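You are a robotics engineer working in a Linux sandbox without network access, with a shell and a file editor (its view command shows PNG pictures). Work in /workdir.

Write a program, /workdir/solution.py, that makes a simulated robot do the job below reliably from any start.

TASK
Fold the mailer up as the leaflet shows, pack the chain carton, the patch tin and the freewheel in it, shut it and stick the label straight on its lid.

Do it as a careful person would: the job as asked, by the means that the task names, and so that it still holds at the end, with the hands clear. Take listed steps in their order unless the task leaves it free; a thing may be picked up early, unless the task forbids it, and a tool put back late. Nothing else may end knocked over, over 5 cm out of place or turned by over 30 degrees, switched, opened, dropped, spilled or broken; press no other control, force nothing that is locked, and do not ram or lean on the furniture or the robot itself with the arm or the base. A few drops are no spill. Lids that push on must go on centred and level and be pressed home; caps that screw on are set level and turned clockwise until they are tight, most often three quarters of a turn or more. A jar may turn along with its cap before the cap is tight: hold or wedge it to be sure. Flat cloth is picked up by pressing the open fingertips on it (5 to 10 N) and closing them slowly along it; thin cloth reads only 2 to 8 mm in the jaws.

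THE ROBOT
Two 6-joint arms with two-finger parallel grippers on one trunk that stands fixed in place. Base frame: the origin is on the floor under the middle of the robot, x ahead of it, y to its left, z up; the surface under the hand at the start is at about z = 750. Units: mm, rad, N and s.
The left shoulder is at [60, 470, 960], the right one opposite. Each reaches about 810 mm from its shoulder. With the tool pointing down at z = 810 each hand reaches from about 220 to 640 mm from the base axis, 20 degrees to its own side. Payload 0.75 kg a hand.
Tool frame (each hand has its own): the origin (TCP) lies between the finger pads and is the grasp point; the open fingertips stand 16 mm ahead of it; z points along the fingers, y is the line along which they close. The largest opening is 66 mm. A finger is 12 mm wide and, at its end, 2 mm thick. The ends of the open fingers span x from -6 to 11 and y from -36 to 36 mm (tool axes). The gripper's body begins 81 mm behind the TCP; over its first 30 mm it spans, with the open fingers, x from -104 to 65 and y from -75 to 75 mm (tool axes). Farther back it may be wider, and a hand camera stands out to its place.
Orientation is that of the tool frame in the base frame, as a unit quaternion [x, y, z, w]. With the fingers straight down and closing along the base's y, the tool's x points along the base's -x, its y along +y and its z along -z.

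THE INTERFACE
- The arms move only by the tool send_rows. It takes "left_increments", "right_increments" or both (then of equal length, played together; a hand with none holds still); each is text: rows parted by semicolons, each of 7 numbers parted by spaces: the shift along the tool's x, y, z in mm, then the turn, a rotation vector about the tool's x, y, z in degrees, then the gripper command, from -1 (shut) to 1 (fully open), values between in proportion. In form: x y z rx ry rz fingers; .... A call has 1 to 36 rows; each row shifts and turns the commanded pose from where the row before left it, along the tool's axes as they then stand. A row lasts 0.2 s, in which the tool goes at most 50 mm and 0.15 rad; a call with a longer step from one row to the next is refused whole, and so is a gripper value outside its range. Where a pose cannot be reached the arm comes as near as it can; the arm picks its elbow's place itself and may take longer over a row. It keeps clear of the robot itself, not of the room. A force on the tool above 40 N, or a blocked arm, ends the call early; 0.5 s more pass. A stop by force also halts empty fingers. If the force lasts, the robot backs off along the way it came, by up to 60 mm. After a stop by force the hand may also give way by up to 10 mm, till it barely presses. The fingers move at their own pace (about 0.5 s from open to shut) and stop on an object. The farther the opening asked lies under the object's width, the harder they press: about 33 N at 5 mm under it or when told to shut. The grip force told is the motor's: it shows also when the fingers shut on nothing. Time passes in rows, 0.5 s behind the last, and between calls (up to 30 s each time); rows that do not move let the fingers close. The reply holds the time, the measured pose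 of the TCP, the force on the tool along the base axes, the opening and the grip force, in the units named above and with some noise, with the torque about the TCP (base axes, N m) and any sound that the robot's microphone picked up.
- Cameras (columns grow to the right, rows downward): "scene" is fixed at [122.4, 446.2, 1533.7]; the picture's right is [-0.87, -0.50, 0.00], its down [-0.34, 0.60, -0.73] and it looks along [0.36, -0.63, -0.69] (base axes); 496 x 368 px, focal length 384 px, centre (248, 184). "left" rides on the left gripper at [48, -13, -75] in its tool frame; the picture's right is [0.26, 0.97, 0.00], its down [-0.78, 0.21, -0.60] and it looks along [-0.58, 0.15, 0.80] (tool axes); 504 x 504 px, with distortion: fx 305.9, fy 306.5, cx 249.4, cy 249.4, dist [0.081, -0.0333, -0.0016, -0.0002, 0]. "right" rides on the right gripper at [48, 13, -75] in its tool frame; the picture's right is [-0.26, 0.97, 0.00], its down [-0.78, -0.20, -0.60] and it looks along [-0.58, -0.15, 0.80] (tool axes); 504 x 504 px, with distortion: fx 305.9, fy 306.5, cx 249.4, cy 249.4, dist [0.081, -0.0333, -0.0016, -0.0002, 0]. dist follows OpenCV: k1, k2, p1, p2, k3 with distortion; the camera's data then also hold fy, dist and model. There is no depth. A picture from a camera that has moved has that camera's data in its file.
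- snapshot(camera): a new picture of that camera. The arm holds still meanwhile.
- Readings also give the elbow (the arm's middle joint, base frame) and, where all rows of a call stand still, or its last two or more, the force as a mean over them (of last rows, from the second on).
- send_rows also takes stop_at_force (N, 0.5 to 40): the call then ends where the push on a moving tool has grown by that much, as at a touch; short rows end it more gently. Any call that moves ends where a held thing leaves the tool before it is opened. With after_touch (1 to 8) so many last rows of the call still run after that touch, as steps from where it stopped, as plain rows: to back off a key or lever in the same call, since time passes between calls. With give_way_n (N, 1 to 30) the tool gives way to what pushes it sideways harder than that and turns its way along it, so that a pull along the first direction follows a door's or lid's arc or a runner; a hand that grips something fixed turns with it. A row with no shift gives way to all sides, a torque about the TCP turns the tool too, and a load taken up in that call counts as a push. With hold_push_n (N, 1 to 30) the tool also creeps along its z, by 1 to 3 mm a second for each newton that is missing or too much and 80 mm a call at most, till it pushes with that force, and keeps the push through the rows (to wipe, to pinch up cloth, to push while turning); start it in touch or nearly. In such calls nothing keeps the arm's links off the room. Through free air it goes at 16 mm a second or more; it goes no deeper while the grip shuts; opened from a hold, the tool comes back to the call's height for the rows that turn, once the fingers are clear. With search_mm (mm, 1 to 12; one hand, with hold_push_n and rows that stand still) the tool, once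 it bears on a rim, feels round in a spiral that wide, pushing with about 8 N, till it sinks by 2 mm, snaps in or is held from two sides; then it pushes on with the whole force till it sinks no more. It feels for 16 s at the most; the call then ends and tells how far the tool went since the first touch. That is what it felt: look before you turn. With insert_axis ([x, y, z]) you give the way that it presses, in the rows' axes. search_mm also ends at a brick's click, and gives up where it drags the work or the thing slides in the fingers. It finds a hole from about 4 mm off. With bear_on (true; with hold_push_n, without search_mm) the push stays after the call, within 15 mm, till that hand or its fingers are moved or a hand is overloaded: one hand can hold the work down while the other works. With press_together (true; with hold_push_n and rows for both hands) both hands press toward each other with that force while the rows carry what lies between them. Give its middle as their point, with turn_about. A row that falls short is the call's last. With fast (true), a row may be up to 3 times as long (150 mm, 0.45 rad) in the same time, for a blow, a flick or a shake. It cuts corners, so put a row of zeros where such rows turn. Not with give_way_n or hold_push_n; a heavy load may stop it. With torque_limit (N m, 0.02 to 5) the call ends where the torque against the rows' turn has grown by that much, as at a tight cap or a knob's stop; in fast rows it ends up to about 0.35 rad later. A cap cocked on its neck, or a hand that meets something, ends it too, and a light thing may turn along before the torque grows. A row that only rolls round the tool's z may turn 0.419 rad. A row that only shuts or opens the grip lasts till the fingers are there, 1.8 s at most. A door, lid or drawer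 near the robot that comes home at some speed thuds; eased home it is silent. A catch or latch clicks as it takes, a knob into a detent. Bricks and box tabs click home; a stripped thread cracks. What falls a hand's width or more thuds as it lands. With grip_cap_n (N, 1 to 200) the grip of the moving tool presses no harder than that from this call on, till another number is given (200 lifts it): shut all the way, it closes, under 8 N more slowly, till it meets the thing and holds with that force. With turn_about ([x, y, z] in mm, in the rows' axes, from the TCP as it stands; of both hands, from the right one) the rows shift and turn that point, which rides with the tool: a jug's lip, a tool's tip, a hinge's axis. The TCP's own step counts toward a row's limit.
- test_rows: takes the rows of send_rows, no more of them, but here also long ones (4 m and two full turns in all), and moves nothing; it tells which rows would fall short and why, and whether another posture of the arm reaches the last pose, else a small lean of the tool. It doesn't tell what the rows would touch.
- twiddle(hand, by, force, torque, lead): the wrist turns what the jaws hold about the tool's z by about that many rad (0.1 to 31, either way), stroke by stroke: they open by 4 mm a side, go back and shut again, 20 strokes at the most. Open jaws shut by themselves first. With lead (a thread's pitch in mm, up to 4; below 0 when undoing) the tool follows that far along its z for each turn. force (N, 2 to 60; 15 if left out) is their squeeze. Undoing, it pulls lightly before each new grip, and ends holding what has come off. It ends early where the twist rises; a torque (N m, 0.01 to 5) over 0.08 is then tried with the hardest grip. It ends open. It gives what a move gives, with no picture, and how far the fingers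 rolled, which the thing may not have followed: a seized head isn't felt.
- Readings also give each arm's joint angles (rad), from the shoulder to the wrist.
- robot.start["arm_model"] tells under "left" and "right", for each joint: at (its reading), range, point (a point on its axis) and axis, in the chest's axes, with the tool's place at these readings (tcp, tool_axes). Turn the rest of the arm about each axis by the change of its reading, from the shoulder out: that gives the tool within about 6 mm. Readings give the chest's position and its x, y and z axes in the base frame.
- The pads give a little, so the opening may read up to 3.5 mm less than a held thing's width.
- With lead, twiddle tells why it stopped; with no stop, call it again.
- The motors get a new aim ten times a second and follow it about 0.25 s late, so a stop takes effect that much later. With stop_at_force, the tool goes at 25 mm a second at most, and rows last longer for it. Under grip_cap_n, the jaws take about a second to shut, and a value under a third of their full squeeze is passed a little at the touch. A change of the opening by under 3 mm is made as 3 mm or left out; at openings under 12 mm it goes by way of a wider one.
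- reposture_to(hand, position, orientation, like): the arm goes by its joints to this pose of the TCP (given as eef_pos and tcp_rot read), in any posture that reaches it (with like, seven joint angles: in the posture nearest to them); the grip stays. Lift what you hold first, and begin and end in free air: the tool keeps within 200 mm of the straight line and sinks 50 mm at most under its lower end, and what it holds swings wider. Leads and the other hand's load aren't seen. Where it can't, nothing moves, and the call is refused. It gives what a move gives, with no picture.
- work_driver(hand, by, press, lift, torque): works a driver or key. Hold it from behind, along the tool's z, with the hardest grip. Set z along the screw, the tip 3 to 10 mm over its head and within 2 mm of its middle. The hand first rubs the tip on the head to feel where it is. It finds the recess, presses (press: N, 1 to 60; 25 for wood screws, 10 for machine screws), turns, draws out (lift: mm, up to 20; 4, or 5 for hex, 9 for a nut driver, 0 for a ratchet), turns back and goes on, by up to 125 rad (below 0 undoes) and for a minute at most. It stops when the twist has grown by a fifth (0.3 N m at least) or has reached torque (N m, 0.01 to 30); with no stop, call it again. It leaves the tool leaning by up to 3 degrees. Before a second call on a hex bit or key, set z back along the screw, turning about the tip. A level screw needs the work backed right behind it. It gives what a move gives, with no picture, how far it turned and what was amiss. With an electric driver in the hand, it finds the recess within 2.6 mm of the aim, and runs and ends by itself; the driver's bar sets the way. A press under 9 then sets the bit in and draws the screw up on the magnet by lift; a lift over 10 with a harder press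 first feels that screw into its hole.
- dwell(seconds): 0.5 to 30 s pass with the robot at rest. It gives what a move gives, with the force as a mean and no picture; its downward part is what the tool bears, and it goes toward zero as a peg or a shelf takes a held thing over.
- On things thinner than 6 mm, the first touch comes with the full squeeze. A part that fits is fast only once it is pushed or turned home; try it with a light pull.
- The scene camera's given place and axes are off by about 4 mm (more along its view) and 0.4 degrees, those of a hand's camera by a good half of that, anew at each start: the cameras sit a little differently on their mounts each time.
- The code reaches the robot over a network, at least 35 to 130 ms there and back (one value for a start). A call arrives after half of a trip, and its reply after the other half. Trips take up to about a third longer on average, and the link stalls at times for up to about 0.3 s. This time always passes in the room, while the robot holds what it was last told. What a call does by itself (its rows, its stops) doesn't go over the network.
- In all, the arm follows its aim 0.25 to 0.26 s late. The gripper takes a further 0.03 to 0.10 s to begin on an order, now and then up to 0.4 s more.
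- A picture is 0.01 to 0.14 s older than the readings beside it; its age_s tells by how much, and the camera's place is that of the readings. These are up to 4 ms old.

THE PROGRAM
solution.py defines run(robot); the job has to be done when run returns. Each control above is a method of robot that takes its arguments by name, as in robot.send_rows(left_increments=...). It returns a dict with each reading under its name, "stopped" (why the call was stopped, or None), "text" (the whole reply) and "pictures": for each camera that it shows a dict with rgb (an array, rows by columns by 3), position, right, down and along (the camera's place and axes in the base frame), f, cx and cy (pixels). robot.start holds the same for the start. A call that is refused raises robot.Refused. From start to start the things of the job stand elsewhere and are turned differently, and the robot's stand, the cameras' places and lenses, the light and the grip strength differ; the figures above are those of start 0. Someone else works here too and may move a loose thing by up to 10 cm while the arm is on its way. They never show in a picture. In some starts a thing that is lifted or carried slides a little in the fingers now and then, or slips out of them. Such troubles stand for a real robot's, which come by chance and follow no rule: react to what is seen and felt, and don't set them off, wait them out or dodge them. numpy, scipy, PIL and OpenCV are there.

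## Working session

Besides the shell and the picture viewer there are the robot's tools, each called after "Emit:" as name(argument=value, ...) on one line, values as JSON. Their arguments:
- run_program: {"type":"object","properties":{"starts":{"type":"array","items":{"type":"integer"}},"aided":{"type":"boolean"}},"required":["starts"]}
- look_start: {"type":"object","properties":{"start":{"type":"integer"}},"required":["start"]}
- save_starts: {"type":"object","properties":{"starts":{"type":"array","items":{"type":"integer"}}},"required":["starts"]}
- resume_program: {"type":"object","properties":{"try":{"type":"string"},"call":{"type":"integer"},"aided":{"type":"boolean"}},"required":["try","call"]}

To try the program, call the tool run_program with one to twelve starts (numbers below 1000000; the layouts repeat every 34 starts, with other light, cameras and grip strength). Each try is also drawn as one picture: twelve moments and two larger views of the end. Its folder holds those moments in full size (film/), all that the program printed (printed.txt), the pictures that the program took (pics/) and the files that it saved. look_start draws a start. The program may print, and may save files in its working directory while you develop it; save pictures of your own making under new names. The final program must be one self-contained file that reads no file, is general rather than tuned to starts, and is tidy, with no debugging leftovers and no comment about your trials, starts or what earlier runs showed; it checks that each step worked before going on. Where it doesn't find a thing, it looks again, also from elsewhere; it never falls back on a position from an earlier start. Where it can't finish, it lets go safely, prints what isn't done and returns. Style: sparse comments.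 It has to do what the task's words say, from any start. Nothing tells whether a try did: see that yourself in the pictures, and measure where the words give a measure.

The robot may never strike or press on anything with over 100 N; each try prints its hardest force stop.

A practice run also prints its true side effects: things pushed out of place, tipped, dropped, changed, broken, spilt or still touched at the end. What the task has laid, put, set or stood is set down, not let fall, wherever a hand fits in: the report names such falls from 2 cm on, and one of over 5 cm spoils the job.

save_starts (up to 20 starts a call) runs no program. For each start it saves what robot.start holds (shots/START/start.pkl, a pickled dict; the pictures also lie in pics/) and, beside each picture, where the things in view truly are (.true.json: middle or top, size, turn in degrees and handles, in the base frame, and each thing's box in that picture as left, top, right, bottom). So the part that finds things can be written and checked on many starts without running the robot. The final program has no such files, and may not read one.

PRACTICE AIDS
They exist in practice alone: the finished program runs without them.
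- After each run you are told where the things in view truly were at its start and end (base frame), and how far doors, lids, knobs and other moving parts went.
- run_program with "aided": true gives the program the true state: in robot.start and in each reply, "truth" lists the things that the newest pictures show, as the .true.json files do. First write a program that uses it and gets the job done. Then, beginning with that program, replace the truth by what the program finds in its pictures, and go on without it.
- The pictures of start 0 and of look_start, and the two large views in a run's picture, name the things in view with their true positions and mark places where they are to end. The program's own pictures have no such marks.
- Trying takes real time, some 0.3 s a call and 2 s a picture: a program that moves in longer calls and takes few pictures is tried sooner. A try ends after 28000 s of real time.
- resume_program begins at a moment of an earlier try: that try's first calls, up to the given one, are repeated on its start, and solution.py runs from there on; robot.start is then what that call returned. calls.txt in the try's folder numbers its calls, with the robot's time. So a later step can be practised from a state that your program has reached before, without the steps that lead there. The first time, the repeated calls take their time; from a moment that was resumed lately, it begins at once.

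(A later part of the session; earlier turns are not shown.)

```bash
cd /workdir && cat src/j_job.py src/d_box.py
```

```text
class Job(Labeller):
    def __init__(self, robot):
        super().__init__(robot)
        self.spot, self.ready = None, False

    def gauge(self, views, guess, reach, turn):
        """Measure the flat blank from several postures, and with it how the arms' readings are off."""
        shots, place = [], None
        for h, postures in views.items():
            for q in postures:
                self.swing(**{h: [q]})
                found = measure_blank(self.look(h), *((place, 75, 14) if place else (guess, reach, turn)))
                if found:
                    shots.append(found[0])
                    place = place or found[1]
            self.swing(**{h: [PARK]})
        if min(sum(view.arm is arm for view, _, _ in shots) for arm in self.arms.values()) < 2:
            raise Failed('the flat mailer is not to be seen')
        self.box = calibrate(shots, place)
        for arm in self.arms.values():
            arm.settle()

    def find_blank(self, guess):
        for q in FIRST_VIEWS['right'][1::-1] + FIRST_VIEWS['right'][2:]:
            self.swing(right=[q])
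            found = measure_blank(self.look('right'), guess, 120, 30)
            if found:
                self.box = locate(found[0])
                return
        raise Failed('the flat mailer is not to be seen')

    def slide_blank(self, spot):
        """Slide the flat blank to a spot with a fingertip of each hand."""
        left = min(vec((-120, 85, 4), (-190, 0, 4), (-120, -85, 4)),
                   key=lambda p: self.from_shoulder(-1, self.box(p)) + 3 * max(290 - self.box(p)[0], 0) - p[1] / 2)
        miss = spot.xyt - self.box.xyt
        miss[:2] += 4 * unit(miss[:2])
        places = [Place(*(self.box.xyt + miss * f)) for f in np.linspace(0, 1, 6)]
        ways = {HAND[s]: [(at(p), self.leaning(s, at(p))) for at in places] for s, p in ((-1, left), (1, (115, 85, 4)))}
        self.hop(110, **{h: (way[0][0] + 20 * EZ, way[0][1], 0) for h, way in ways.items()})
        self.move(10, **{h: [way[0], pushing(-7 * EZ)] for h, way in ways.items()})
        self.move(10, 3, 1, **{h: way[1:] for h, way in ways.items()})
        self.go(25, **{h: [EASE, (w[-1][0] + 60 * EZ,), (w[-1][0] + 90 * EZ, None, 66)] for h, w in ways.items()})

    def lay_out(self):
        """Clear the table and draw the flat blank to the spot that both hands reach."""
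        self.swing(left=[PARK], right=[PARK])
        if not self.box:
            self.gauge(dict(reversed(FIRST_VIEWS.items())), Place(340, -150, -np.pi / 2), 160, 50)
        else:
            self.find_blank(self.box)
        feeder = self.find_label().flat(grid(np.linspace(-30, 100, 8), (-60, 60)).reshape(-1, 2))
        self.swing(right=[PARK])
        views = self.survey()
        back = room_behind(views, self.items.values())
        self.left_edge = table_end(views, np.arange(280, 600, 3), np.arange(200, 440, 3))
        x = min(back - 298, 348)
        y = (feeder[:, 1] + np.interp(feeder[:, 0] - x, (25, 90, 130), (335, 275, 200))).max()
        self.spot = Place(x, np.clip(y, -25, 10), -np.pi / 2)
        self.note('room %d %d %d spot %s' % (back, self.left_edge, self.wall, self.spot.origin))
        for _ in range(6):
            self.clear_table(self.spot)
            self.swing(left=[PARK], right=[PARK])
            miss = self.spot.xyt - self.box.xyt
            if -5 < miss[0] < 6 and abs(miss[1]) < 9 and abs(miss[2]) < np.radians(2.5):
                return self.gauge({h: CLOSE_VIEWS + (STAND_BY,) for h in HANDS}, self.box, 60, 12)
            self.slide_blank(self.spot)
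            self.swing(left=[PARK], right=[PARK])
            self.find_blank(self.spot)
            self.note('drawn')
        raise Failed('the flat mailer does not slide into place')

    def grasp_mailer(self):
        """Get a hold to slide the mailer by, as suits its state. Gives the hands that hold, and their way to let go."""
        if self.folds['lid'] > 72:
            for s in (-1, 1):
                self.hold(s, 70, -5, (35, 5, -118), LID + 2, 8)
        elif self.rolled[-1] and self.folds['lid'] > 12:
            self.hop(120, **{h: (self.at(s, 150, 6, 40), self.tool(s, 45, 6, 90), 50) for h, s in SIDE.items()})
            self.move(8, rest=1, **{h: [(self.at(s, 96, 0, 40),), pushing(self.towards(s, -7, 0, 0))]
                                    for h, s in SIDE.items()})
            return {h: self.spot.R @ vec(20 * s, 0, 0) for h, s in SIDE.items()}
        elif self.rolled[1]:
            self.hold_side(1, push=0)
            return {'right': 0 * EZ}
        else:
            for s in (1, -1):
                raised = self.folds[HAND[s] + ' outer'] > 10
                self.hold(s, *(45, 4, (15, -15, 177)) if raised else (125, 0, (25, 0, -80)), push=8)
        return dict.fromkeys(HANDS, 12 * EZ)

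    def may_tip(self):
        """Let go with its back wall half bent, the mailer may tip onto its lid."""
        return self.folds['back'] and not self.rolled[1]

    def at_spot(self, leeway):
        (x, y, turn), sideways = self.box.xyt - self.spot.xyt, min(leeway, .6 if self.folds['lid'] > 72 else 1)
        return (max(-10, 322 - self.spot.xyt[0]) < x < 13 * leeway and abs(y) < 20 * sideways
                and abs(np.degrees(turn)) < 6 * sideways)

    def centre(self, leeway):
        """Slide the mailer back to its spot if it has wandered."""
        for _ in range(3):
            if self.at_spot(leeway) or self.label_pinch or self.label_laid:
                return
            if not self.may_tip():
                self.back_off()
            releases, places = self.grasp_mailer(), course(self.box, self.spot)[1:]
            grips = {h: self.arms[h].aim for h in releases}
            self.move(10, 3, 1, **{h: [(at(self.box.local(p)), at.R @ self.box.R.T @ R) for at in places]
                                   for h, (p, R) in grips.items()})
            self.box = self.spot
            if self.may_tip():
                self.sense(-1)
                return
            self.move(10, **{h: [EASE, (self.arms[h].aim[0] + away,)] for h, away in releases.items()})
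            self.back_off()
            self.sense(1, -1)
            self.note('centred')

    def back_off(self):
        """Let go and draw the hands back along their fingers, the one that holds the mailer down last."""
        self.put_back()
        for h in sorted(HANDS, key=lambda h: h not in self.busy):
            arm, springy = self.arms[h], self.squeezed[SIDE[h]] and not self.rolled[SIDE[h]]
            arm.opening = 0 if h == 'right' and self.label_pinch else 66 if springy else min(arm.width + 18, 66)
            step = -15 if arm.pose[0][2] < TABLE + 230 else 0
            shifts = [0] * 3 + [step] * (4 + springy) + [0]
            rows = '; '.join('0 0 %d 0 0 0 %.3f' % (z, arm.opening / 33 - 1) for z in shifts)
            for _ in range(3):
                self.update(self.robot.send_rows(**{h + '_increments': rows}, grip_cap_n=200))
                if not self.reply['stopped']:
                    break
            arm.settle()
        self.stand_by(*[-1] if self.label_pinch else [1, -1])

    def work(self, step, *args, loose=(), tries=4):
        """Do a step. After a mishap let go, look at what has become of things, and go on from there."""
        leeway = 1
        for attempt in range(tries):
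            try:
                if attempt:
                    self.back_off()
                    self.look_again(loose, attempt)
                if self.ready:
                    self.centre(leeway)
                return step(*args)
            except Failed as trouble:
                self.note('!! %s %s: %s' % (step.__name__, args, trouble))
                if attempt == tries - 1:
                    raise
                if isinstance(trouble, OutOfReach):
                    leeway = .5
                print('Trying again: %s.' % trouble)

    def look_again(self, loose, attempt):
        self.items = {}
        if self.ready:
            tipped = [{'base': -a, 'back': a, 'lid': 0, 'flap': 0} for a in range(12, 57, 11) if self.may_tip()]
            self.sense(*[-1] if self.label_pinch else [1, -1], loose=loose, doubt=True, guesses=tipped)
        if self.folds['base']:
            self.right_mailer(loose)
        elif self.rolled[-1] and self.folds['lid'] < -12 and len(self.packed) < len(ITEMS):
            self.look_inside()
        elif self.ready and not self.rolled[-1] and attempt > 1:
            self.clear_table(self.spot)

    def right_mailer(self, loose):
        """Press a tipped mailer down by its flat side."""
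        self.folds['base'] = 0
        self.reach(-1, (self.at(-1, 135, 12, 80), self.tool(-1, 25, 0, -80), 0), 150)
        self.do(-1, [(self.at(-1, 135, 12, 5),), pushing(-8 * EZ)], 4)
        self.sense(1, loose=loose, doubt=True)

    def fold(self):
        self.work(self.lay_out, tries=6)
        self.ready = True
        for s in (1, -1):
            self.work(self.fold_back_ear, s, loose=[HAND[s] + ' back ear'])
        front = ['front', 'left front ear', 'right front ear']
        self.work(self.raise_front, loose=front)
        self.work(self.overfold_front, loose=front)
        for s in (-1, 1):
            self.work(self.fold_front_ear, s, loose=front)
        for s, roll in ((1, self.roll_right_side), (-1, self.roll_left_side)):
            self.work(self.lift_side, s, loose=[HAND[s] + ' outer', HAND[s] + ' inner'])
            self.clicks = 0
            self.work(roll, loose=[HAND[s] + ' outer'] + ['back', 'left back ear'] * (s == 1))

    def fill(self):
        self.spot = Place(350, *self.spot.xyt[1:])
        self.work(self.bend_lid_back)
        self.items = {}
        for name in ITEMS:
            self.work(self.pack, name, tries=7)

    def close(self):
        self.work(self.shut, loose=['left wing', 'right wing'])

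    def label(self):
        self.spot = self.label_spot()
        self.work(self.stick_label)
        self.inspect_label()

    def give_up(self):
        with suppress(Exception):
            if self.label_pinch:
                self.return_label()
        self.label_pinch = None
        with suppress(Exception):
            self.put_back()
        with suppress(Exception):
            self.back_off()


def run(robot):
    job = Job(robot)
    stages = {'folded': job.fold, 'packed': job.fill, 'shut': job.close, 'labelled': job.label}
    for name, stage in list(stages.items()):
        try:
            stage()
        except Exception as trouble:
            job.give_up()
            print('Stopped, as %s. Not done: the mailer is not %s.' % (trouble, ', not '.join(stages)))
            return
        del stages[name]
    print('The mailer is folded, packed, shut and labelled.')


def mailer_panels():
    """name: (parent, point on the crease, direction away from the crease, outline in the flat blank)"""
    def both(half):
        return half + [(-u, v) for u, v in half[::-1]]

    panels = {
        'base': (None, (0, 56.5), (0, 1), both([(93.3, -56.5), (93.3, 56.5)])),
        'front': ('base', (0, -56.5), (0, -1),
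                  both([(4, -109.6), (9, -114), (10.5, -119.3), (90.3, -119.3), (90.3, -56.5)])),
        'back': ('base', (0, 56.5), (0, 1), both([(90.3, 56.5), (90.3, 119.4)])),
        'lid': ('back', (0, 119.4), (0, 1), both([(82.3, 119.4), (82.3, 229.1)])),
        'flap': ('lid', (0, 229.1), (0, 1),
                 both([(77.5, 229.1), (77.5, 255), (76.5, 273), (70.5, 281.5), (60, 287.3)]))}
    ear = [(90, 60), (139.5, 60), (142.5, 63), (142.5, 102), (118.5, 116), (90, 118)]
    sides = {
        'front ear': ('front', 90, [(u, -v) for u, v in ear]),
        'back ear': ('back', 90, ear),
        'outer': ('base', 93.3, [(93.3, -58), (156.3, -58), (156.3, 58), (93.3, 58)]),
        'top': ('outer', 156.3, [(156.3, -54), (163.1, -53.5), (163.1, 53.5), (156.3, 54)]),
        'inner': ('top', 163.1, [(163.1, -53.5), (224.3, -50.5), (224.3, 50.5), (163.1, 53.5)]),
        'wing': ('lid', 82,
                 [(82, 121.5), (93, 123.5), (104, 129), (115, 139), (136.3, 169.5), (136.3, 204.3), (82, 223)])}
    for h, s in SIDE.items():
        for name, (parent, crease, outline) in sides.items():
            parent = h + ' ' + parent if parent in sides else parent
            panels[h + ' ' + name] = parent, (crease * s, 0), (s, 0), [(u * s, v) for u, v in outline]
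    return {name: (parent, vec(*at, CARD / 2), vec(*away, 0), np.array(outline, float))
            for name, (parent, at, away, outline) in panels.items()}


PANELS = mailer_panels()


def panel_frames(place, folds):
    """For each panel (t, R), so that t + R @ p is where the point p of the flat blank lies. Folds are in degrees."""
    frames = {None: (place.origin, place.R)}
    for name, (parent, at, away, _) in PANELS.items():
        t, R = frames[parent]
        Q = R @ rot(np.cross(away, EZ), folds.get(name, 0))
        frames[name] = t + R @ at - Q @ at, Q
    return frames


def panel_edges():
    """Points along every panel's outline, with their directions; creases count for the panel nearer the base."""
    points, names = [], []
    for name, (parent, at, away, outline) in PANELS.items():
        for a, b in zip(outline, np.roll(outline, -1, 0)):
            length = np.linalg.norm(b - a)
            if length > 9 and not (parent and np.abs(np.array([a, b]) @ away[:2] - at @ away).max() < .1):
                count = int(length / 6)
                points += [(*(a + (b - a) * (i + .5) / count), CARD / 2, *(b - a) / length, 0) for i in range(count)]
                names += [name] * count
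    return np.array(points).reshape(-1, 2, 3), np.array(names)


EDGES, EDGE_PANELS = panel_edges()
PANEL_MAP = np.full((620, 620), -1, np.int32)
for number, (*_, corners) in enumerate(PANELS.values()):
    cv2.fillPoly(PANEL_MAP, [np.round(corners + 310).astype(np.int32)], number)


def carried_by(name):
    """A panel and all that hangs on it."""
    return [name] + [n for child, (parent, *_) in PANELS.items() if parent == name for n in carried_by(child)]


def outline_points(place, folds):
    frames = panel_frames(place, folds)
    return np.vstack([t + EDGES[EDGE_PANELS == name, 0] @ R.T for name, (t, R) in frames.items() if name])


def visible_edges(eye, place, folds, names):
    """The points and directions of these panels' edges, and which of them no other panel hides."""
    frames = panel_frames(place, folds)
    points, along = [], []
    for name in names:
        t, R = frames[name]
        edges = EDGES[EDGE_PANELS == name]
        points.append(t + edges[:, 0] @ R.T + R[:, 2] * np.sign((eye - t) @ R[:, 2]) * CARD / 2)
        along.append(edges[:, 1] @ R.T)
    points = np.vstack(points)
    open_to_view = np.ones(len(points), bool)
    for number, name in enumerate(PANELS):
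        t, R = frames[name]
        a, b = (points - t) @ R, (eye - t) @ R
        share = (CARD / 2 - a[:, 2]) / (b[2] - a[:, 2] + 1e-9)
        i, j = np.clip(np.round(a + share[:, None] * (b - a))[:, :2].T + 310, 0, 619).astype(int)
        open_to_view &= (PANEL_MAP[j, i] != number) | (share * np.linalg.norm(b - a, axis=1) < 3) | (share > 1)
    return points, np.vstack(along), open_to_view
```

Emit:
run_program(starts=[365,366,367,368,369,370,371,372,373,374,375,376])

```text
start 365: the program ran to its end; ended at 1428 s after 520 calls; force stops 1, the hardest at 40 N; side effects: none; picture: runs/172_start365/film.png
truly, at the start (base frame, mm): mailer middle [354.0, -143.0, 751.0], turned -83.0 degrees; chain carton middle [615.0, 101.0, 759.0], turned -46.0 degrees; mailer inside top [358.0, -143.0, 753.0], turned -83.0 degrees; patch tin middle [384.0, 142.0, 758.0], turned -111.0 degrees; freewheel middle [258.0, 150.0, 758.0], turned -17.0 degrees; label middle [488.0, -413.0, 825.0], turned -84.0 degrees; mailer left inner wall middle [331.0, 50.0, 751.0], turned to 0.0 degrees (shut 90.0, open 0.0); mailer left wall top middle [335.0, 16.0, 751.0], turned to 0.0 degrees (shut 90.0, open 0.0); mailer right outer wall middle [368.0, -267.0, 751.0], turned to -0.0 degrees (shut 90.0, open 0.0); mailer right wall top middle [372.0, -302.0, 751.0], turned to 0.0 degrees (shut 90.0, open 0.0); mailer right back ear middle [453.0, -247.0, 751.0], turned to 0.0 degrees (shut 90.0, open 0.0); mailer right front ear middle [281.0, -267.0, 751.0], turned to -0.0 degrees (shut 90.0, open 0.0); mailer left outer wall middle [339.0, -19.0, 751.0], turned to -0.0 degrees (shut 90.0, open 0.0); mailer back wall middle [441.0, -133.0, 751.0], turned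 to -0.0 degrees (shut 90.0, open 0.0); mailer front wall middle [267.0, -153.0, 751.0], turned to 0.0 degrees (shut 90.0, open 0.0); mailer right inner wall middle [376.0, -336.0, 751.0], turned to 0.0 degrees (shut 90.0, open 0.0)
truly, at the end (base frame, mm): label middle [395.0, -39.0, 814.0], turned -90.0 degrees; mailer right wall top middle [389.0, -113.0, 815.0], turned to 86.1 degrees (shut 90.0, open 0.0); mailer right outer wall middle [389.0, -116.0, 783.0], turned to 89.6 degrees (shut 90.0, open 0.0); mailer right inner wall middle [389.0, -109.0, 784.0], turned to 93.2 degrees (shut 90.0, open 0.0); mailer right lid wing middle [390.0, -105.0, 789.0], turned to 89.0 degrees (shut 90.0, open 0.0); mailer left wall top middle [390.0, 68.0, 815.0], turned to 87.9 degrees (shut 90.0, open 0.0); mailer left outer wall middle [390.0, 71.0, 783.0], turned to 89.6 degrees (shut 90.0, open 0.0); mailer left inner wall middle [390.0, 64.0, 784.0], turned to 91.5 degrees (shut 90.0, open 0.0); mailer left lid wing middle [391.0, 58.0, 789.0], turned to 95.1 degrees (shut 90.0, open 0.0); mailer lid middle [390.0, -22.0, 812.0], turned to 91.5 degrees (shut 90.0, open 0.0); label feeder middle [528.0, -409.0, 787.0], turned -84.0 degrees; mailer front wall middle [333.0, -22.0, 783.0], turned to 89.4 degrees (shut 90.0, open 0.0); mailer tuck flap middle [336.0, -22.0, 782.0], turned to 88.1 degrees (shut 90.0, open 0.0); mailer back wall middle [446.0, -23.0, 783.0], turned to 90.9 degrees (shut 90.0, open 0.0); mailer leaflet middle [781.0, -186.0, 883.0], turned -88.0 degrees
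truly, parts that move: mailer left inner wall turns from 90 (shut) to 0 (open) degrees: 0 at the start, 0 to 110.6 on the way, 91.5 at the end; mailer left wall top turns from 90 (shut) to 0 (open) degrees: 0 at the start, -0.1 to 98.3 on the way, 87.9 at the end; mailer right outer wall turns from 90 (shut) to 0 (open) degrees: -0 at the start, -0.1 to 91 on the way, 89.6 at the end; mailer right wall top turns from 90 (shut) to 0 (open) degrees: 0 at the start, -0.7 to 98.3 on the way, 86.1 at the end; mailer right back ear turns from 90 (shut) to 0 (open) degrees: 0 at the start, -0.1 to 172 on the way, 89.5 at the end; mailer right front ear turns from 90 (shut) to 0 (open) degrees: -0 at the start, -50.1 to 152.5 on the way, 89.5 at the end; mailer left outer wall turns from 90 (shut) to 0 (open) degrees: -0 at the start, -0.1 to 90.4 on the way, 89.6 at the end; mailer back wall turns from 90 (shut) to 0 (open) degrees: -0 at the start, -0.1 to 91.7 on the way, 90.9 at the end
Trying again: stopped in row 6 (right hand): the force on the tool passed its limit at 40 N (the readings are from after the stop); the commanded pose is now the measured one.
The mailer is folded, packed, shut and labelled.

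start 366: the program ran to its end; ended at 1348 s after 481 calls; force stops 0; side effects: none; picture: runs/172_start366/film.png
truly, at the start (base frame, mm): mailer middle [243.0, -110.0, 751.0], turned -75.0 degrees; chain carton middle [473.0, 103.0, 759.0], turned -89.0 degrees; mailer inside top [247.0, -109.0, 753.0], turned -75.0 degrees; patch tin middle [556.0, 261.0, 758.0], turned 48.0 degrees; freewheel middle [275.0, 197.0, 758.0], turned -154.0 degrees; label middle [509.0, -356.0, 825.0], turned -112.0 degrees; mailer left lid wing middle [386.0, 36.0, 751.0], turned to 0.0 degrees (shut 90.0, open 0.0); mailer right back ear middle [356.0, -199.0, 751.0], turned to 0.0 degrees (shut 90.0, open 0.0); mailer left back ear middle [298.0, 23.0, 751.0], turned to 0.0 degrees (shut 90.0, open 0.0); mailer right lid wing middle [439.0, -168.0, 751.0], turned to 0.0 degrees (shut 90.0, open 0.0); mailer right outer wall middle [275.0, -231.0, 751.0], turned to -0.0 degrees (shut 90.0, open 0.0); mailer right wall top middle [283.0, -265.0, 751.0], turned to 0.0 degrees (shut 90.0, open 0.0); mailer back wall middle [328.0, -88.0, 751.0], turned to -0.0 degrees (shut 90.0, open 0.0); mailer right inner wall middle [292.0, -298.0, 751.0], turned to 0.0 degrees (shut 90.0, open 0.0); mailer lid middle [412.0, -66.0, 751.0], turned to -0.0 degrees (shut 90.0, open 0.0); mailer left inner wall middle [194.0, 78.0, 751.0], turned to 0.0 degrees (shut 90.0, open 0.0)
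truly, at the end (base frame, mm): mailer middle [378.0, -29.0, 751.0], turned -90.0 degrees; label middle [381.0, -45.0, 814.0], turned -89.0 degrees; mailer right wall top middle [379.0, -119.0, 815.0], turned to 82.1 degrees (shut 90.0, open 0.0); mailer right outer wall middle [379.0, -122.0, 783.0], turned to 89.6 degrees (shut 90.0, open 0.0); mailer right lid wing middle [380.0, -111.0, 789.0], turned to 89.0 degrees (shut 90.0, open 0.0); mailer right inner wall middle [379.0, -115.0, 784.0], turned to 97.2 degrees (shut 90.0, open 0.0); mailer left wall top middle [378.0, 61.0, 815.0], turned to 84.5 degrees (shut 90.0, open 0.0); mailer left outer wall middle [378.0, 65.0, 783.0], turned to 89.6 degrees (shut 90.0, open 0.0); mailer left inner wall middle [378.0, 57.0, 784.0], turned to 94.8 degrees (shut 90.0, open 0.0); mailer left lid wing middle [379.0, 51.0, 789.0], turned to 95.7 degrees (shut 90.0, open 0.0); mailer lid middle [379.0, -29.0, 812.0], turned to 91.5 degrees (shut 90.0, open 0.0); label feeder middle [546.0, -371.0, 787.0], turned -112.0 degrees; mailer front wall middle [322.0, -29.0, 783.0], turned to 89.4 degrees (shut 90.0, open 0.0); mailer tuck flap middle [325.0, -29.0, 782.0], turned to 88.1 degrees (shut 90.0, open 0.0); mailer back wall middle [434.0, -29.0, 783.0], turned to 90.9 degrees (shut 90.0, open 0.0); mailer leaflet middle [745.0, -113.0, 883.0], turned -90.0 degrees
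truly, parts that move: mailer left lid wing turns from 90 (shut) to 0 (open) degrees: 0 at the start, -0.1 to 161.1 on the way, 95.7 at the end; mailer right back ear turns from 90 (shut) to 0 (open) degrees: 0 at the start, -0.1 to 172 on the way, 89.5 at the end; mailer left back ear turns from 90 (shut) to 0 (open) degrees: 0 at the start, -0.1 to 172 on the way, 89.5 at the end; mailer right lid wing turns from 90 (shut) to 0 (open) degrees: 0 at the start, -4.8 to 99.1 on the way, 89 at the end; mailer right outer wall turns from 90 (shut) to 0 (open) degrees: -0 at the start, -0 to 91 on the way, 89.6 at the end; mailer right wall top turns from 90 (shut) to 0 (open) degrees: 0 at the start, 0 to 98.3 on the way, 82.1 at the end; mailer back wall turns from 90 (shut) to 0 (open) degrees: -0 at the start, -0.1 to 92.4 on the way, 90.9 at the end; mailer right inner wall turns from 90 (shut) to 0 (open) degrees: 0 at the start, 0 to 112.2 on the way, 97.2 at the end
The mailer is folded, packed, shut and labelled.

start 367: the program ran to its end; ended at 1357 s after 478 calls; force stops 0; side effects: none; picture: runs/172_start367/film.png
truly, at the start (base frame, mm): mailer middle [277.0, -207.0, 751.0], turned -64.0 degrees; chain carton middle [364.0, 179.0, 759.0], turned -116.0 degrees; mailer inside top [280.0, -206.0, 753.0], turned -64.0 degrees; patch tin middle [609.0, 38.0, 758.0], turned -112.0 degrees; freewheel middle [225.0, 251.0, 758.0], turned -160.0 degrees; label middle [454.0, -467.0, 825.0], turned -64.0 degrees; mailer right wall top middle [348.0, -351.0, 751.0], turned to 0.0 degrees (shut 90.0, open 0.0); mailer right outer wall middle [332.0, -319.0, 751.0], turned to -0.0 degrees (shut 90.0, open 0.0); mailer right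 inner wall middle [363.0, -381.0, 751.0], turned to 0.0 degrees (shut 90.0, open 0.0); mailer left lid wing middle [386.0, -35.0, 751.0], turned to 0.0 degrees (shut 90.0, open 0.0); mailer right back ear middle [405.0, -272.0, 751.0], turned to 0.0 degrees (shut 90.0, open 0.0); mailer left back ear middle [303.0, -66.0, 751.0], turned to 0.0 degrees (shut 90.0, open 0.0); label feeder middle [490.0, -449.0, 787.0], turned -64.0 degrees; mailer right front ear middle [250.0, -349.0, 751.0], turned to -0.0 degrees (shut 90.0, open 0.0); mailer right lid wing middle [480.0, -224.0, 751.0], turned to 0.0 degrees (shut 90.0, open 0.0); mailer back wall middle [356.0, -168.0, 751.0], turned to -0.0 degrees (shut 90.0, open 0.0)
truly, at the end (base frame, mm): label middle [385.0, -37.0, 814.0], turned -90.0 degrees; mailer right wall top middle [382.0, -118.0, 815.0], turned to 85.9 degrees (shut 90.0, open 0.0); mailer right outer wall middle [382.0, -122.0, 783.0], turned to 89.6 degrees (shut 90.0, open 0.0); mailer right lid wing middle [383.0, -111.0, 789.0], turned to 89.0 degrees (shut 90.0, open 0.0); mailer right inner wall middle [382.0, -115.0, 784.0], turned to 93.4 degrees (shut 90.0, open 0.0); mailer left wall top middle [383.0, 62.0, 815.0], turned to 84.3 degrees (shut 90.0, open 0.0); mailer left outer wall middle [383.0, 65.0, 783.0], turned to 89.6 degrees (shut 90.0, open 0.0); mailer left inner wall middle [383.0, 58.0, 784.0], turned to 95.0 degrees (shut 90.0, open 0.0); mailer lid middle [383.0, -28.0, 812.0], turned to 91.5 degrees (shut 90.0, open 0.0); label feeder middle [491.0, -449.0, 787.0], turned -64.0 degrees; mailer front wall middle [326.0, -28.0, 783.0], turned to 89.4 degrees (shut 90.0, open 0.0); mailer tuck flap middle [329.0, -28.0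, 782.0], turned to 88.1 degrees (shut 90.0, open 0.0); mailer back wall middle [439.0, -29.0, 783.0], turned to 90.9 degrees (shut 90.0, open 0.0); mailer leaflet middle [733.0, -255.0, 883.0], turned -91.0 degrees
truly, parts that move: mailer right wall top turns from 90 (shut) to 0 (open) degrees: 0 at the start, -1 to 98.3 on the way, 85.9 at the end; mailer right outer wall turns from 90 (shut) to 0 (open) degrees: -0 at the start, -0.1 to 91 on the way, 89.6 at the end; mailer right inner wall turns from 90 (shut) to 0 (open) degrees: 0 at the start, 0 to 99.3 on the way, 93.4 at the end; mailer left lid wing turns from 90 (shut) to 0 (open) degrees: 0 at the start, -0.1 to 162.3 on the way, 93.4 at the end; mailer right back ear turns from 90 (shut) to 0 (open) degrees: 0 at the start, -0.1 to 172 on the way, 89.5 at the end; mailer left back ear turns from 90 (shut) to 0 (open) degrees: 0 at the start, -0.1 to 172 on the way, 89.5 at the end; mailer right front ear turns from 90 (shut) to 0 (open) degrees: -0 at the start, -50.2 to 153.5 on the way, 89.5 at the end; mailer right lid wing turns from 90 (shut) to 0 (open) degrees: 0 at the start, -4.9 to 103.5 on the way, 89 at the end
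The mailer is folded, packed, shut and labelled.

start 368: the program ran to its end; ended at 1577 s after 562 calls; force stops 1, the hardest at 40 N; side effects: none; picture: runs/172_start368/film.png
truly, at the start (base frame, mm): mailer middle [322.0, -151.0, 751.0], turned -88.0 degrees; chain carton middle [511.0, 102.0, 759.0], turned -170.0 degrees; mailer inside top [326.0, -151.0, 753.0], turned -88.0 degrees; patch tin middle [308.0, 213.0, 758.0], turned 15.0 degrees; freewheel middle [404.0, 311.0, 758.0], turned -5.0 degrees; label middle [433.0, -515.0, 825.0], turned -71.0 degrees; mailer right back ear middle [412.0, -263.0, 751.0], turned to 0.0 degrees (shut 90.0, open 0.0); mailer right outer wall middle [326.0, -276.0, 751.0], turned to -0.0 degrees (shut 90.0, open 0.0); mailer right lid wing middle [500.0, -250.0, 751.0], turned to 0.0 degrees (shut 90.0, open 0.0); mailer right wall top middle [327.0, -310.0, 751.0], turned to 0.0 degrees (shut 90.0, open 0.0); mailer right inner wall middle [328.0, -345.0, 751.0], turned to 0.0 degrees (shut 90.0, open 0.0); mailer left inner wall middle [316.0, 43.0, 751.0], turned to 0.0 degrees (shut 90.0, open 0.0); mailer back wall middle [410.0, -148.0, 751.0], turned to -0.0 degrees (shut 90.0, open 0.0); mailer left wall top middle [317.0, 9.0, 751.0], turned to 0.0 degrees (shut 90.0, open 0.0); mailer left outer wall middle [318.0, -26.0, 751.0], turned to -0.0 degrees (shut 90.0, open 0.0); mailer left front ear middle [232.0, -39.0, 751.0], turned to -0.0 degrees (shut 90.0, open 0.0)
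truly, at the end (base frame, mm): mailer middle [384.0, -27.0, 751.0], turned -78.0 degrees; label middle [391.0, -48.0, 814.0], turned -79.0 degrees; mailer right wall top middle [403.0, -115.0, 815.0], turned to 86.9 degrees (shut 90.0, open 0.0); mailer right outer wall middle [403.0, -119.0, 783.0], turned to 89.6 degrees (shut 90.0, open 0.0); mailer right lid wing middle [402.0, -107.0, 789.0], turned to 89.0 degrees (shut 90.0, open 0.0); mailer right inner wall middle [402.0, -112.0, 784.0], turned to 92.5 degrees (shut 90.0, open 0.0); mailer left wall top middle [365.0, 61.0, 815.0], turned to 85.9 degrees (shut 90.0, open 0.0); mailer left outer wall middle [365.0, 64.0, 783.0], turned to 89.6 degrees (shut 90.0, open 0.0); mailer left inner wall middle [366.0, 57.0, 784.0], turned to 93.4 degrees (shut 90.0, open 0.0); mailer left lid wing middle [369.0, 50.0, 789.0], turned to 99.1 degrees (shut 90.0, open 0.0); mailer lid middle [385.0, -27.0, 812.0], turned to 91.5 degrees (shut 90.0, open 0.0); mailer front wall middle [328.0, -39.0, 783.0], turned to 89.4 degrees (shut 90.0, open 0.0); mailer tuck flap middle [331.0, -38.0, 782.0], turned to 88.1 degrees (shut 90.0, open 0.0); mailer back wall middle [439.0, -16.0, 783.0], turned to 90.9 degrees (shut 90.0, open 0.0); label feeder middle [471.0, -502.0, 787.0], turned -71.0 degrees; mailer leaflet middle [781.0, -228.0, 883.0], turned -86.0 degrees
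truly, parts that move: mailer right back ear turns from 90 (shut) to 0 (open) degrees: 0 at the start, -0.1 to 172 on the way, 89.5 at the end; mailer right outer wall turns from 90 (shut) to 0 (open) degrees: -0 at the start, -0 to 91 on the way, 89.6 at the end; mailer right lid wing turns from 90 (shut) to 0 (open) degrees: 0 at the start, -5.2 to 100 on the way, 89 at the end; mailer right wall top turns from 90 (shut) to 0 (open) degrees: 0 at the start, 0 to 98.2 on the way, 86.9 at the end; mailer right inner wall turns from 90 (shut) to 0 (open) degrees: 0 at the start, 0 to 112.4 on the way, 92.5 at the end; mailer left inner wall turns from 90 (shut) to 0 (open) degrees: 0 at the start, 0 to 108.2 on the way, 93.4 at the end; mailer back wall turns from 90 (shut) to 0 (open) degrees: -0 at the start, -0.1 to 92 on the way, 90.9 at the end; mailer left wall top turns from 90 (shut) to 0 (open) degrees: 0 at the start, -0.1 to 99.1 on the way, 85.9 at the end
Trying again: stopped in row 5 (left hand): the force on the tool passed its limit at 40 N (the readings are from after the stop); the commanded pose is now the measured one.
The mailer is folded, packed, shut and labelled.

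start 369: the program ran to its end; ended at 621 s after 240 calls; force stops 0; side effects: none; picture: runs/172_start369/film.png
truly, at the start (base frame, mm): mailer middle [308.0, -129.0, 751.0], turned -100.0 degrees; chain carton middle [505.0, 176.0, 759.0], turned 30.0 degrees; mailer inside top [312.0, -129.0, 753.0], turned -100.0 degrees; patch tin middle [336.0, 324.0, 758.0], turned -144.0 degrees; freewheel middle [271.0, 162.0, 758.0], turned 32.0 degrees; label middle [535.0, -447.0, 825.0], turned -78.0 degrees; mailer left inner wall middle [342.0, 62.0, 751.0], turned to 0.0 degrees (shut 90.0, open 0.0); mailer left wall top middle [336.0, 29.0, 751.0], turned to 0.0 degrees (shut 90.0, open 0.0); mailer left outer wall middle [330.0, -6.0, 751.0], turned to -0.0 degrees (shut 90.0, open 0.0); mailer left front ear middle [243.0, 0.0, 751.0], turned to -0.0 degrees (shut 90.0, open 0.0); mailer right back ear middle [373.0, -257.0, 751.0], turned to 0.0 degrees (shut 90.0, open 0.0); mailer right outer wall middle [286.0, -252.0, 751.0], turned to -0.0 degrees (shut 90.0, open 0.0); mailer left back ear middle [413.0, -31.0, 751.0], turned to 0.0 degrees (shut 90.0, open 0.0); mailer back wall middle [395.0, -144.0, 751.0], turned to -0.0 degrees (shut 90.0, open 0.0); mailer right wall top middle [280.0, -286.0, 751.0], turned to 0.0 degrees (shut 90.0, open 0.0); mailer right lid wing middle [462.0, -263.0, 751.0], turned to 0.0 degrees (shut 90.0, open 0.0)
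truly, at the end (base frame, mm): mailer middle [308.0, -129.0, 751.0], turned -100.0 degrees; chain carton middle [505.0, 176.0, 759.0], turned 30.0 degrees; mailer inside top [312.0, -129.0, 753.0], turned -100.0 degrees; patch tin middle [336.0, 324.0, 758.0], turned -144.0 degrees; freewheel middle [457.0, 183.0, 772.0], turned 43.0 degrees; label middle [535.0, -447.0, 825.0], turned -78.0 degrees; mailer right back ear middle [373.0, -257.0, 751.0], turned to 0.0 degrees (shut 90.0, open 0.0); mailer right outer wall middle [286.0, -252.0, 751.0], turned to -0.0 degrees (shut 90.0, open 0.0); mailer right inner wall middle [274.0, -320.0, 751.0], turned to 0.0 degrees (shut 90.0, open 0.0); mailer right lid wing middle [462.0, -263.0, 751.0], turned to 0.0 degrees (shut 90.0, open 0.0); mailer back wall middle [395.0, -144.0, 751.0], turned to -0.0 degrees (shut 90.0, open 0.0); mailer right front ear middle [203.0, -227.0, 751.0], turned to -0.0 degrees (shut 90.0, open 0.0); mailer lid middle [480.0, -159.0, 751.0], turned to -0.0 degrees (shut 90.0, open 0.0); mailer left inner wall middle [342.0, 62.0, 751.0], turned to 0.0 degrees (shut 90.0, open 0.0); mailer front wall middle [222.0, -113.0, 751.0], turned to 0.0 degrees (shut 90.0, open 0.0); mailer tuck flap middle [561.0, -174.0, 751.0], turned to -0.0 degrees (shut 90.0, open 0.0)
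truly, parts that move: mailer left inner wall turns from 90 (shut) to 0 (open) degrees: 0 at the start, 0 to 0 on the way, 0 at the end; mailer left wall top turns from 90 (shut) to 0 (open) degrees: 0 at the start, 0 to 0 on the way, 0 at the end; mailer left outer wall turns from 90 (shut) to 0 (open) degrees: -0 at the start, -0 to -0 on the way, -0 at the end; mailer left front ear turns from 90 (shut) to 0 (open) degrees: -0 at the start, -0 to -0 on the way, -0 at the end; mailer right back ear turns from 90 (shut) to 0 (open) degrees: 0 at the start, 0 to 0 on the way, 0 at the end; mailer right outer wall turns from 90 (shut) to 0 (open) degrees: -0 at the start, -0 to -0 on the way, -0 at the end; mailer left back ear turns from 90 (shut) to 0 (open) degrees: 0 at the start, 0 to 0 on the way, 0 at the end; mailer back wall turns from 90 (shut) to 0 (open) degrees: -0 at the start, -0 to -0 on the way, -0 at the end
Trying again: the freewheel has slipped out.
Trying again: the freewheel is not to be seen.
Trying again: the freewheel is not to be seen.
Trying again: the freewheel is not to be seen.
Trying again: the freewheel is not to be seen.
Stopped, as the freewheel is not to be seen. Not done: the mailer is not folded, not packed, not shut, not labelled.

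start 370: the program ran to its end; ended at 1422 s after 508 calls; force stops 0; side effects: none; picture: runs/172_start370/film.png
truly, at the start (base frame, mm): mailer middle [360.0, -77.0, 751.0], turned -104.0 degrees; chain carton middle [411.0, 224.0, 759.0], turned 28.0 degrees; mailer inside top [364.0, -78.0, 753.0], turned -104.0 degrees; patch tin middle [269.0, 327.0, 758.0], turned -152.0 degrees; freewheel middle [287.0, 192.0, 758.0], turned 59.0 degrees; label middle [482.0, -358.0, 825.0], turned -78.0 degrees; mailer front wall middle [275.0, -56.0, 751.0], turned to 0.0 degrees (shut 90.0, open 0.0); mailer back wall middle [446.0, -98.0, 751.0], turned to -0.0 degrees (shut 90.0, open 0.0); mailer right outer wall middle [331.0, -198.0, 751.0], turned to -0.0 degrees (shut 90.0, open 0.0); mailer left inner wall middle [406.0, 112.0, 751.0], turned to 0.0 degrees (shut 90.0, open 0.0); mailer left front ear middle [303.0, 55.0, 751.0], turned to -0.0 degrees (shut 90.0, open 0.0); mailer left wall top middle [397.0, 78.0, 751.0], turned to 0.0 degrees (shut 90.0, open 0.0); mailer right front ear middle [249.0, -168.0, 751.0], turned to -0.0 degrees (shut 90.0, open 0.0); mailer left outer wall middle [389.0, 45.0, 751.0], turned to -0.0 degrees (shut 90.0, open 0.0); mailer right back ear middle [417.0, -209.0, 751.0], turned to 0.0 degrees (shut 90.0, open 0.0); mailer right wall top middle [323.0, -232.0, 751.0], turned to 0.0 degrees (shut 90.0, open 0.0)
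truly, at the end (base frame, mm): label middle [389.0, -41.0, 814.0], turned -89.0 degrees; mailer right wall top middle [387.0, -114.0, 815.0], turned to 86.3 degrees (shut 90.0, open 0.0); mailer right outer wall middle [387.0, -117.0, 783.0], turned to 89.6 degrees (shut 90.0, open 0.0); mailer right inner wall middle [387.0, -110.0, 784.0], turned to 93.0 degrees (shut 90.0, open 0.0); mailer right lid wing middle [388.0, -106.0, 789.0], turned to 89.0 degrees (shut 90.0, open 0.0); mailer left wall top middle [387.0, 66.0, 814.0], turned to 93.6 degrees (shut 90.0, open 0.0); label feeder middle [522.0, -349.0, 787.0], turned -78.0 degrees; mailer left outer wall middle [387.0, 70.0, 783.0], turned to 89.6 degrees (shut 90.0, open 0.0); mailer left inner wall middle [387.0, 62.0, 783.0], turned to 85.8 degrees (shut 90.0, open 0.0); mailer left lid wing middle [388.0, 55.0, 789.0], turned to 97.7 degrees (shut 90.0, open 0.0); mailer lid middle [388.0, -24.0, 812.0], turned to 91.5 degrees (shut 90.0, open 0.0); mailer front wall middle [330.0, -24.0, 783.0], turned to 89.4 degrees (shut 90.0, open 0.0); mailer tuck flap middle [333.0, -24.0, 782.0], turned to 88.1 degrees (shut 90.0, open 0.0); mailer back wall middle [443.0, -24.0, 783.0], turned to 91.0 degrees (shut 90.0, open 0.0)
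truly, parts that move: mailer front wall turns from 90 (shut) to 0 (open) degrees: 0 at the start, 0 to 153.3 on the way, 89.4 at the end; mailer back wall turns from 90 (shut) to 0 (open) degrees: -0 at the start, -0.1 to 91.2 on the way, 91 at the end; mailer right outer wall turns from 90 (shut) to 0 (open) degrees: -0 at the start, -0 to 90.8 on the way, 89.6 at the end; mailer left inner wall turns from 90 (shut) to 0 (open) degrees: 0 at the start, 0 to 108.3 on the way, 85.8 at the end; mailer left front ear turns from 90 (shut) to 0 (open) degrees: -0 at the start, -54 to 150.9 on the way, 89.5 at the end; mailer left wall top turns from 90 (shut) to 0 (open) degrees: 0 at the start, -0.1 to 99.5 on the way, 93.6 at the end; mailer right front ear turns from 90 (shut) to 0 (open) degrees: -0 at the start, -52.8 to 153.5 on the way, 89.5 at the end; mailer left outer wall turns from 90 (shut) to 0 (open) degrees: -0 at the start, -0 to 90.4 on the way, 89.6 at the end
The mailer is folded, packed, shut and labelled.

start 371: the program ran to its end; ended at 1373 s after 501 calls; force stops 0; side effects: none; picture: runs/172_start371/film.png
truly, at the start (base frame, mm): mailer middle [253.0, -145.0, 751.0], turned -99.0 degrees; chain carton middle [482.0, 60.0, 759.0], turned 132.0 degrees; mailer inside top [257.0, -145.0, 753.0], turned -99.0 degrees; patch tin middle [522.0, 202.0, 758.0], turned -163.0 degrees; freewheel middle [278.0, 139.0, 758.0], turned 103.0 degrees; label middle [443.0, -397.0, 825.0], turned -94.0 degrees; mailer right lid wing middle [409.0, -276.0, 751.0], turned to 0.0 degrees (shut 90.0, open 0.0); mailer right back ear middle [320.0, -272.0, 751.0], turned to 0.0 degrees (shut 90.0, open 0.0); label feeder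 middle [484.0, -400.0, 787.0], turned -94.0 degrees; mailer left inner wall middle [284.0, 47.0, 751.0], turned to 0.0 degrees (shut 90.0, open 0.0); mailer left wall top middle [279.0, 13.0, 751.0], turned to 0.0 degrees (shut 90.0, open 0.0); mailer lid middle [425.0, -172.0, 751.0], turned to -0.0 degrees (shut 90.0, open 0.0); mailer back wall middle [340.0, -159.0, 751.0], turned to -0.0 degrees (shut 90.0, open 0.0); mailer left outer wall middle [273.0, -21.0, 751.0], turned to -0.0 degrees (shut 90.0, open 0.0); mailer right outer wall middle [233.0, -268.0, 751.0], turned to -0.0 degrees (shut 90.0, open 0.0); mailer right wall top middle [228.0, -302.0, 751.0], turned to 0.0 degrees (shut 90.0, open 0.0)
truly, at the end (base frame, mm): label middle [386.0, -48.0, 814.0], turned -91.0 degrees; mailer right wall top middle [382.0, -116.0, 815.0], turned to 87.0 degrees (shut 90.0, open 0.0); mailer right outer wall middle [382.0, -119.0, 783.0], turned to 89.6 degrees (shut 90.0, open 0.0); mailer right lid wing middle [384.0, -108.0, 789.0], turned to 89.0 degrees (shut 90.0, open 0.0); mailer right inner wall middle [382.0, -112.0, 784.0], turned to 92.3 degrees (shut 90.0, open 0.0); mailer left wall top middle [385.0, 64.0, 815.0], turned to 88.4 degrees (shut 90.0, open 0.0); label feeder middle [484.0, -400.0, 787.0], turned -94.0 degrees; mailer left outer wall middle [385.0, 68.0, 783.0], turned to 89.6 degrees (shut 90.0, open 0.0); mailer left inner wall middle [385.0, 60.0, 784.0], turned to 90.9 degrees (shut 90.0, open 0.0); mailer left lid wing middle [386.0, 54.0, 789.0], turned to 93.9 degrees (shut 90.0, open 0.0); mailer lid middle [384.0, -26.0, 812.0], turned to 91.5 degrees (shut 90.0, open 0.0); mailer front wall middle [327.0, -25.0, 783.0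], turned to 89.4 degrees (shut 90.0, open 0.0); mailer tuck flap middle [330.0, -25.0, 782.0], turned to 88.1 degrees (shut 90.0, open 0.0); mailer back wall middle [440.0, -27.0, 783.0], turned to 90.9 degrees (shut 90.0, open 0.0); mailer leaflet middle [715.0, -97.0, 883.0], turned -95.0 degrees
truly, parts that move: mailer right lid wing turns from 90 (shut) to 0 (open) degrees: 0 at the start, -4.8 to 105.3 on the way, 89 at the end; mailer right back ear turns from 90 (shut) to 0 (open) degrees: 0 at the start, -0.1 to 172 on the way, 89.5 at the end; mailer left inner wall turns from 90 (shut) to 0 (open) degrees: 0 at the start, 0 to 110.4 on the way, 90.9 at the end; mailer left wall top turns from 90 (shut) to 0 (open) degrees: 0 at the start, -0.1 to 99.1 on the way, 88.4 at the end; mailer lid turns from 90 (shut) to 0 (open) degrees: -0 at the start, -32.4 to 91.5 on the way, 91.5 at the end; mailer back wall turns from 90 (shut) to 0 (open) degrees: -0 at the start, -0.1 to 91.2 on the way, 90.9 at the end; mailer left outer wall turns from 90 (shut) to 0 (open) degrees: -0 at the start, -0 to 90.5 on the way, 89.6 at the end; mailer right outer wall turns from 90 (shut) to 0 (open) degrees: -0 at the start, -0 to 91 on the way, 89.6 at the end
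The mailer is folded, packed, shut and labelled.

start 372: the program ran to its end; ended at 1416 s after 514 calls; force stops 0; side effects: none; picture: runs/172_start372/film.png
truly, at the start (base frame, mm): mailer middle [345.0, -165.0, 751.0], turned -78.0 degrees; chain carton middle [554.0, 107.0, 759.0], turned -68.0 degrees; mailer inside top [349.0, -164.0, 753.0], turned -78.0 degrees; patch tin middle [456.0, 100.0, 758.0], turned -14.0 degrees; freewheel middle [283.0, 135.0, 758.0], turned 164.0 degrees; label middle [387.0, -493.0, 825.0], turned -100.0 degrees; mailer left inner wall middle [303.0, 25.0, 751.0], turned to 0.0 degrees (shut 90.0, open 0.0); mailer left wall top middle [310.0, -9.0, 751.0], turned to 0.0 degrees (shut 90.0, open 0.0); mailer left outer wall middle [318.0, -43.0, 751.0], turned to -0.0 degrees (shut 90.0, open 0.0); mailer left back ear middle [404.0, -34.0, 751.0], turned to 0.0 degrees (shut 90.0, open 0.0); label feeder middle [427.0, -500.0, 787.0], turned -100.0 degrees; mailer left lid wing middle [493.0, -24.0, 751.0], turned to 0.0 degrees (shut 90.0, open 0.0); mailer right inner wall middle [387.0, -354.0, 751.0], turned to 0.0 degrees (shut 90.0, open 0.0); mailer left front ear middle [235.0, -71.0, 751.0], turned to -0.0 degrees (shut 90.0, open 0.0); mailer right wall top middle [379.0, -321.0, 751.0], turned to 0.0 degrees (shut 90.0, open 0.0); mailer right outer wall middle [372.0, -287.0, 751.0], turned to -0.0 degrees (shut 90.0, open 0.0)
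truly, at the end (base frame, mm): mailer middle [383.0, -29.0, 751.0], turned -91.0 degrees; label middle [387.0, -49.0, 814.0], turned -91.0 degrees; mailer right wall top middle [381.0, -120.0, 815.0], turned to 86.4 degrees (shut 90.0, open 0.0); mailer right outer wall middle [381.0, -123.0, 783.0], turned to 89.6 degrees (shut 90.0, open 0.0); mailer right lid wing middle [383.0, -112.0, 789.0], turned to 89.0 degrees (shut 90.0, open 0.0); mailer right inner wall middle [381.0, -116.0, 784.0], turned to 93.0 degrees (shut 90.0, open 0.0); mailer left wall top middle [384.0, 61.0, 815.0], turned to 85.8 degrees (shut 90.0, open 0.0); mailer left outer wall middle [384.0, 64.0, 783.0], turned to 89.6 degrees (shut 90.0, open 0.0); mailer left inner wall middle [384.0, 57.0, 784.0], turned to 93.5 degrees (shut 90.0, open 0.0); mailer left lid wing middle [385.0, 49.0, 789.0], turned to 98.3 degrees (shut 90.0, open 0.0); mailer lid middle [383.0, -29.0, 812.0], turned to 91.5 degrees (shut 90.0, open 0.0); mailer front wall middle [326.0, -28.0, 783.0], turned to 89.4 degrees (shut 90.0, open 0.0); mailer tuck flap middle [329.0, -29.0, 782.0], turned to 88.1 degrees (shut 90.0, open 0.0); mailer back wall middle [439.0, -30.0, 783.0], turned to 90.9 degrees (shut 90.0, open 0.0); label feeder middle [427.0, -500.0, 787.0], turned -101.0 degrees; mailer leaflet middle [758.0, -219.0, 883.0], turned -98.0 degrees
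truly, parts that move: mailer left inner wall turns from 90 (shut) to 0 (open) degrees: 0 at the start, 0 to 110.4 on the way, 93.5 at the end; mailer left wall top turns from 90 (shut) to 0 (open) degrees: 0 at the start, -0.1 to 98.1 on the way, 85.8 at the end; mailer left outer wall turns from 90 (shut) to 0 (open) degrees: -0 at the start, -0.1 to 90.5 on the way, 89.6 at the end; mailer left back ear turns from 90 (shut) to 0 (open) degrees: 0 at the start, 0 to 172 on the way, 89.5 at the end; mailer left lid wing turns from 90 (shut) to 0 (open) degrees: 0 at the start, -0.7 to 164.6 on the way, 98.3 at the end; mailer right inner wall turns from 90 (shut) to 0 (open) degrees: 0 at the start, 0 to 109.5 on the way, 93 at the end; mailer left front ear turns from 90 (shut) to 0 (open) degrees: -0 at the start, -62.6 to 152.4 on the way, 89.5 at the end; mailer right wall top turns from 90 (shut) to 0 (open) degrees: 0 at the start, -0.7 to 99.2 on the way, 86.4 at the end
The mailer is folded, packed, shut and labelled.

start 373: the program ran to its end; ended at 1439 s after 511 calls; force stops 0; side effects: none; picture: runs/172_start373/film.png
truly, at the start (base frame, mm): mailer middle [329.0, -145.0, 751.0], turned -118.0 degrees; chain carton middle [473.0, 114.0, 759.0], turned -71.0 degrees; mailer inside top [332.0, -147.0, 753.0], turned -118.0 degrees; patch tin middle [609.0, 244.0, 758.0], turned 51.0 degrees; freewheel middle [275.0, 234.0, 758.0], turned -99.0 degrees; label middle [536.0, -489.0, 825.0], turned -115.0 degrees; mailer left front ear middle [306.0, -3.0, 751.0], turned to -0.0 degrees (shut 90.0, open 0.0); mailer left inner wall middle [420.0, 27.0, 751.0], turned to 0.0 degrees (shut 90.0, open 0.0); mailer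 left wall top middle [404.0, -3.0, 751.0], turned to 0.0 degrees (shut 90.0, open 0.0); mailer left outer wall middle [387.0, -34.0, 751.0], turned to -0.0 degrees (shut 90.0, open 0.0); mailer front wall middle [251.0, -104.0, 751.0], turned to 0.0 degrees (shut 90.0, open 0.0); mailer back wall middle [407.0, -186.0, 751.0], turned to -0.0 degrees (shut 90.0, open 0.0); mailer right outer wall middle [271.0, -255.0, 751.0], turned to -0.0 degrees (shut 90.0, open 0.0); mailer right back ear middle [352.0, -287.0, 751.0], turned to 0.0 degrees (shut 90.0, open 0.0); mailer right wall top middle [254.0, -286.0, 751.0], turned to 0.0 degrees (shut 90.0, open 0.0); mailer left back ear middle [459.0, -83.0, 751.0], turned to 0.0 degrees (shut 90.0, open 0.0)
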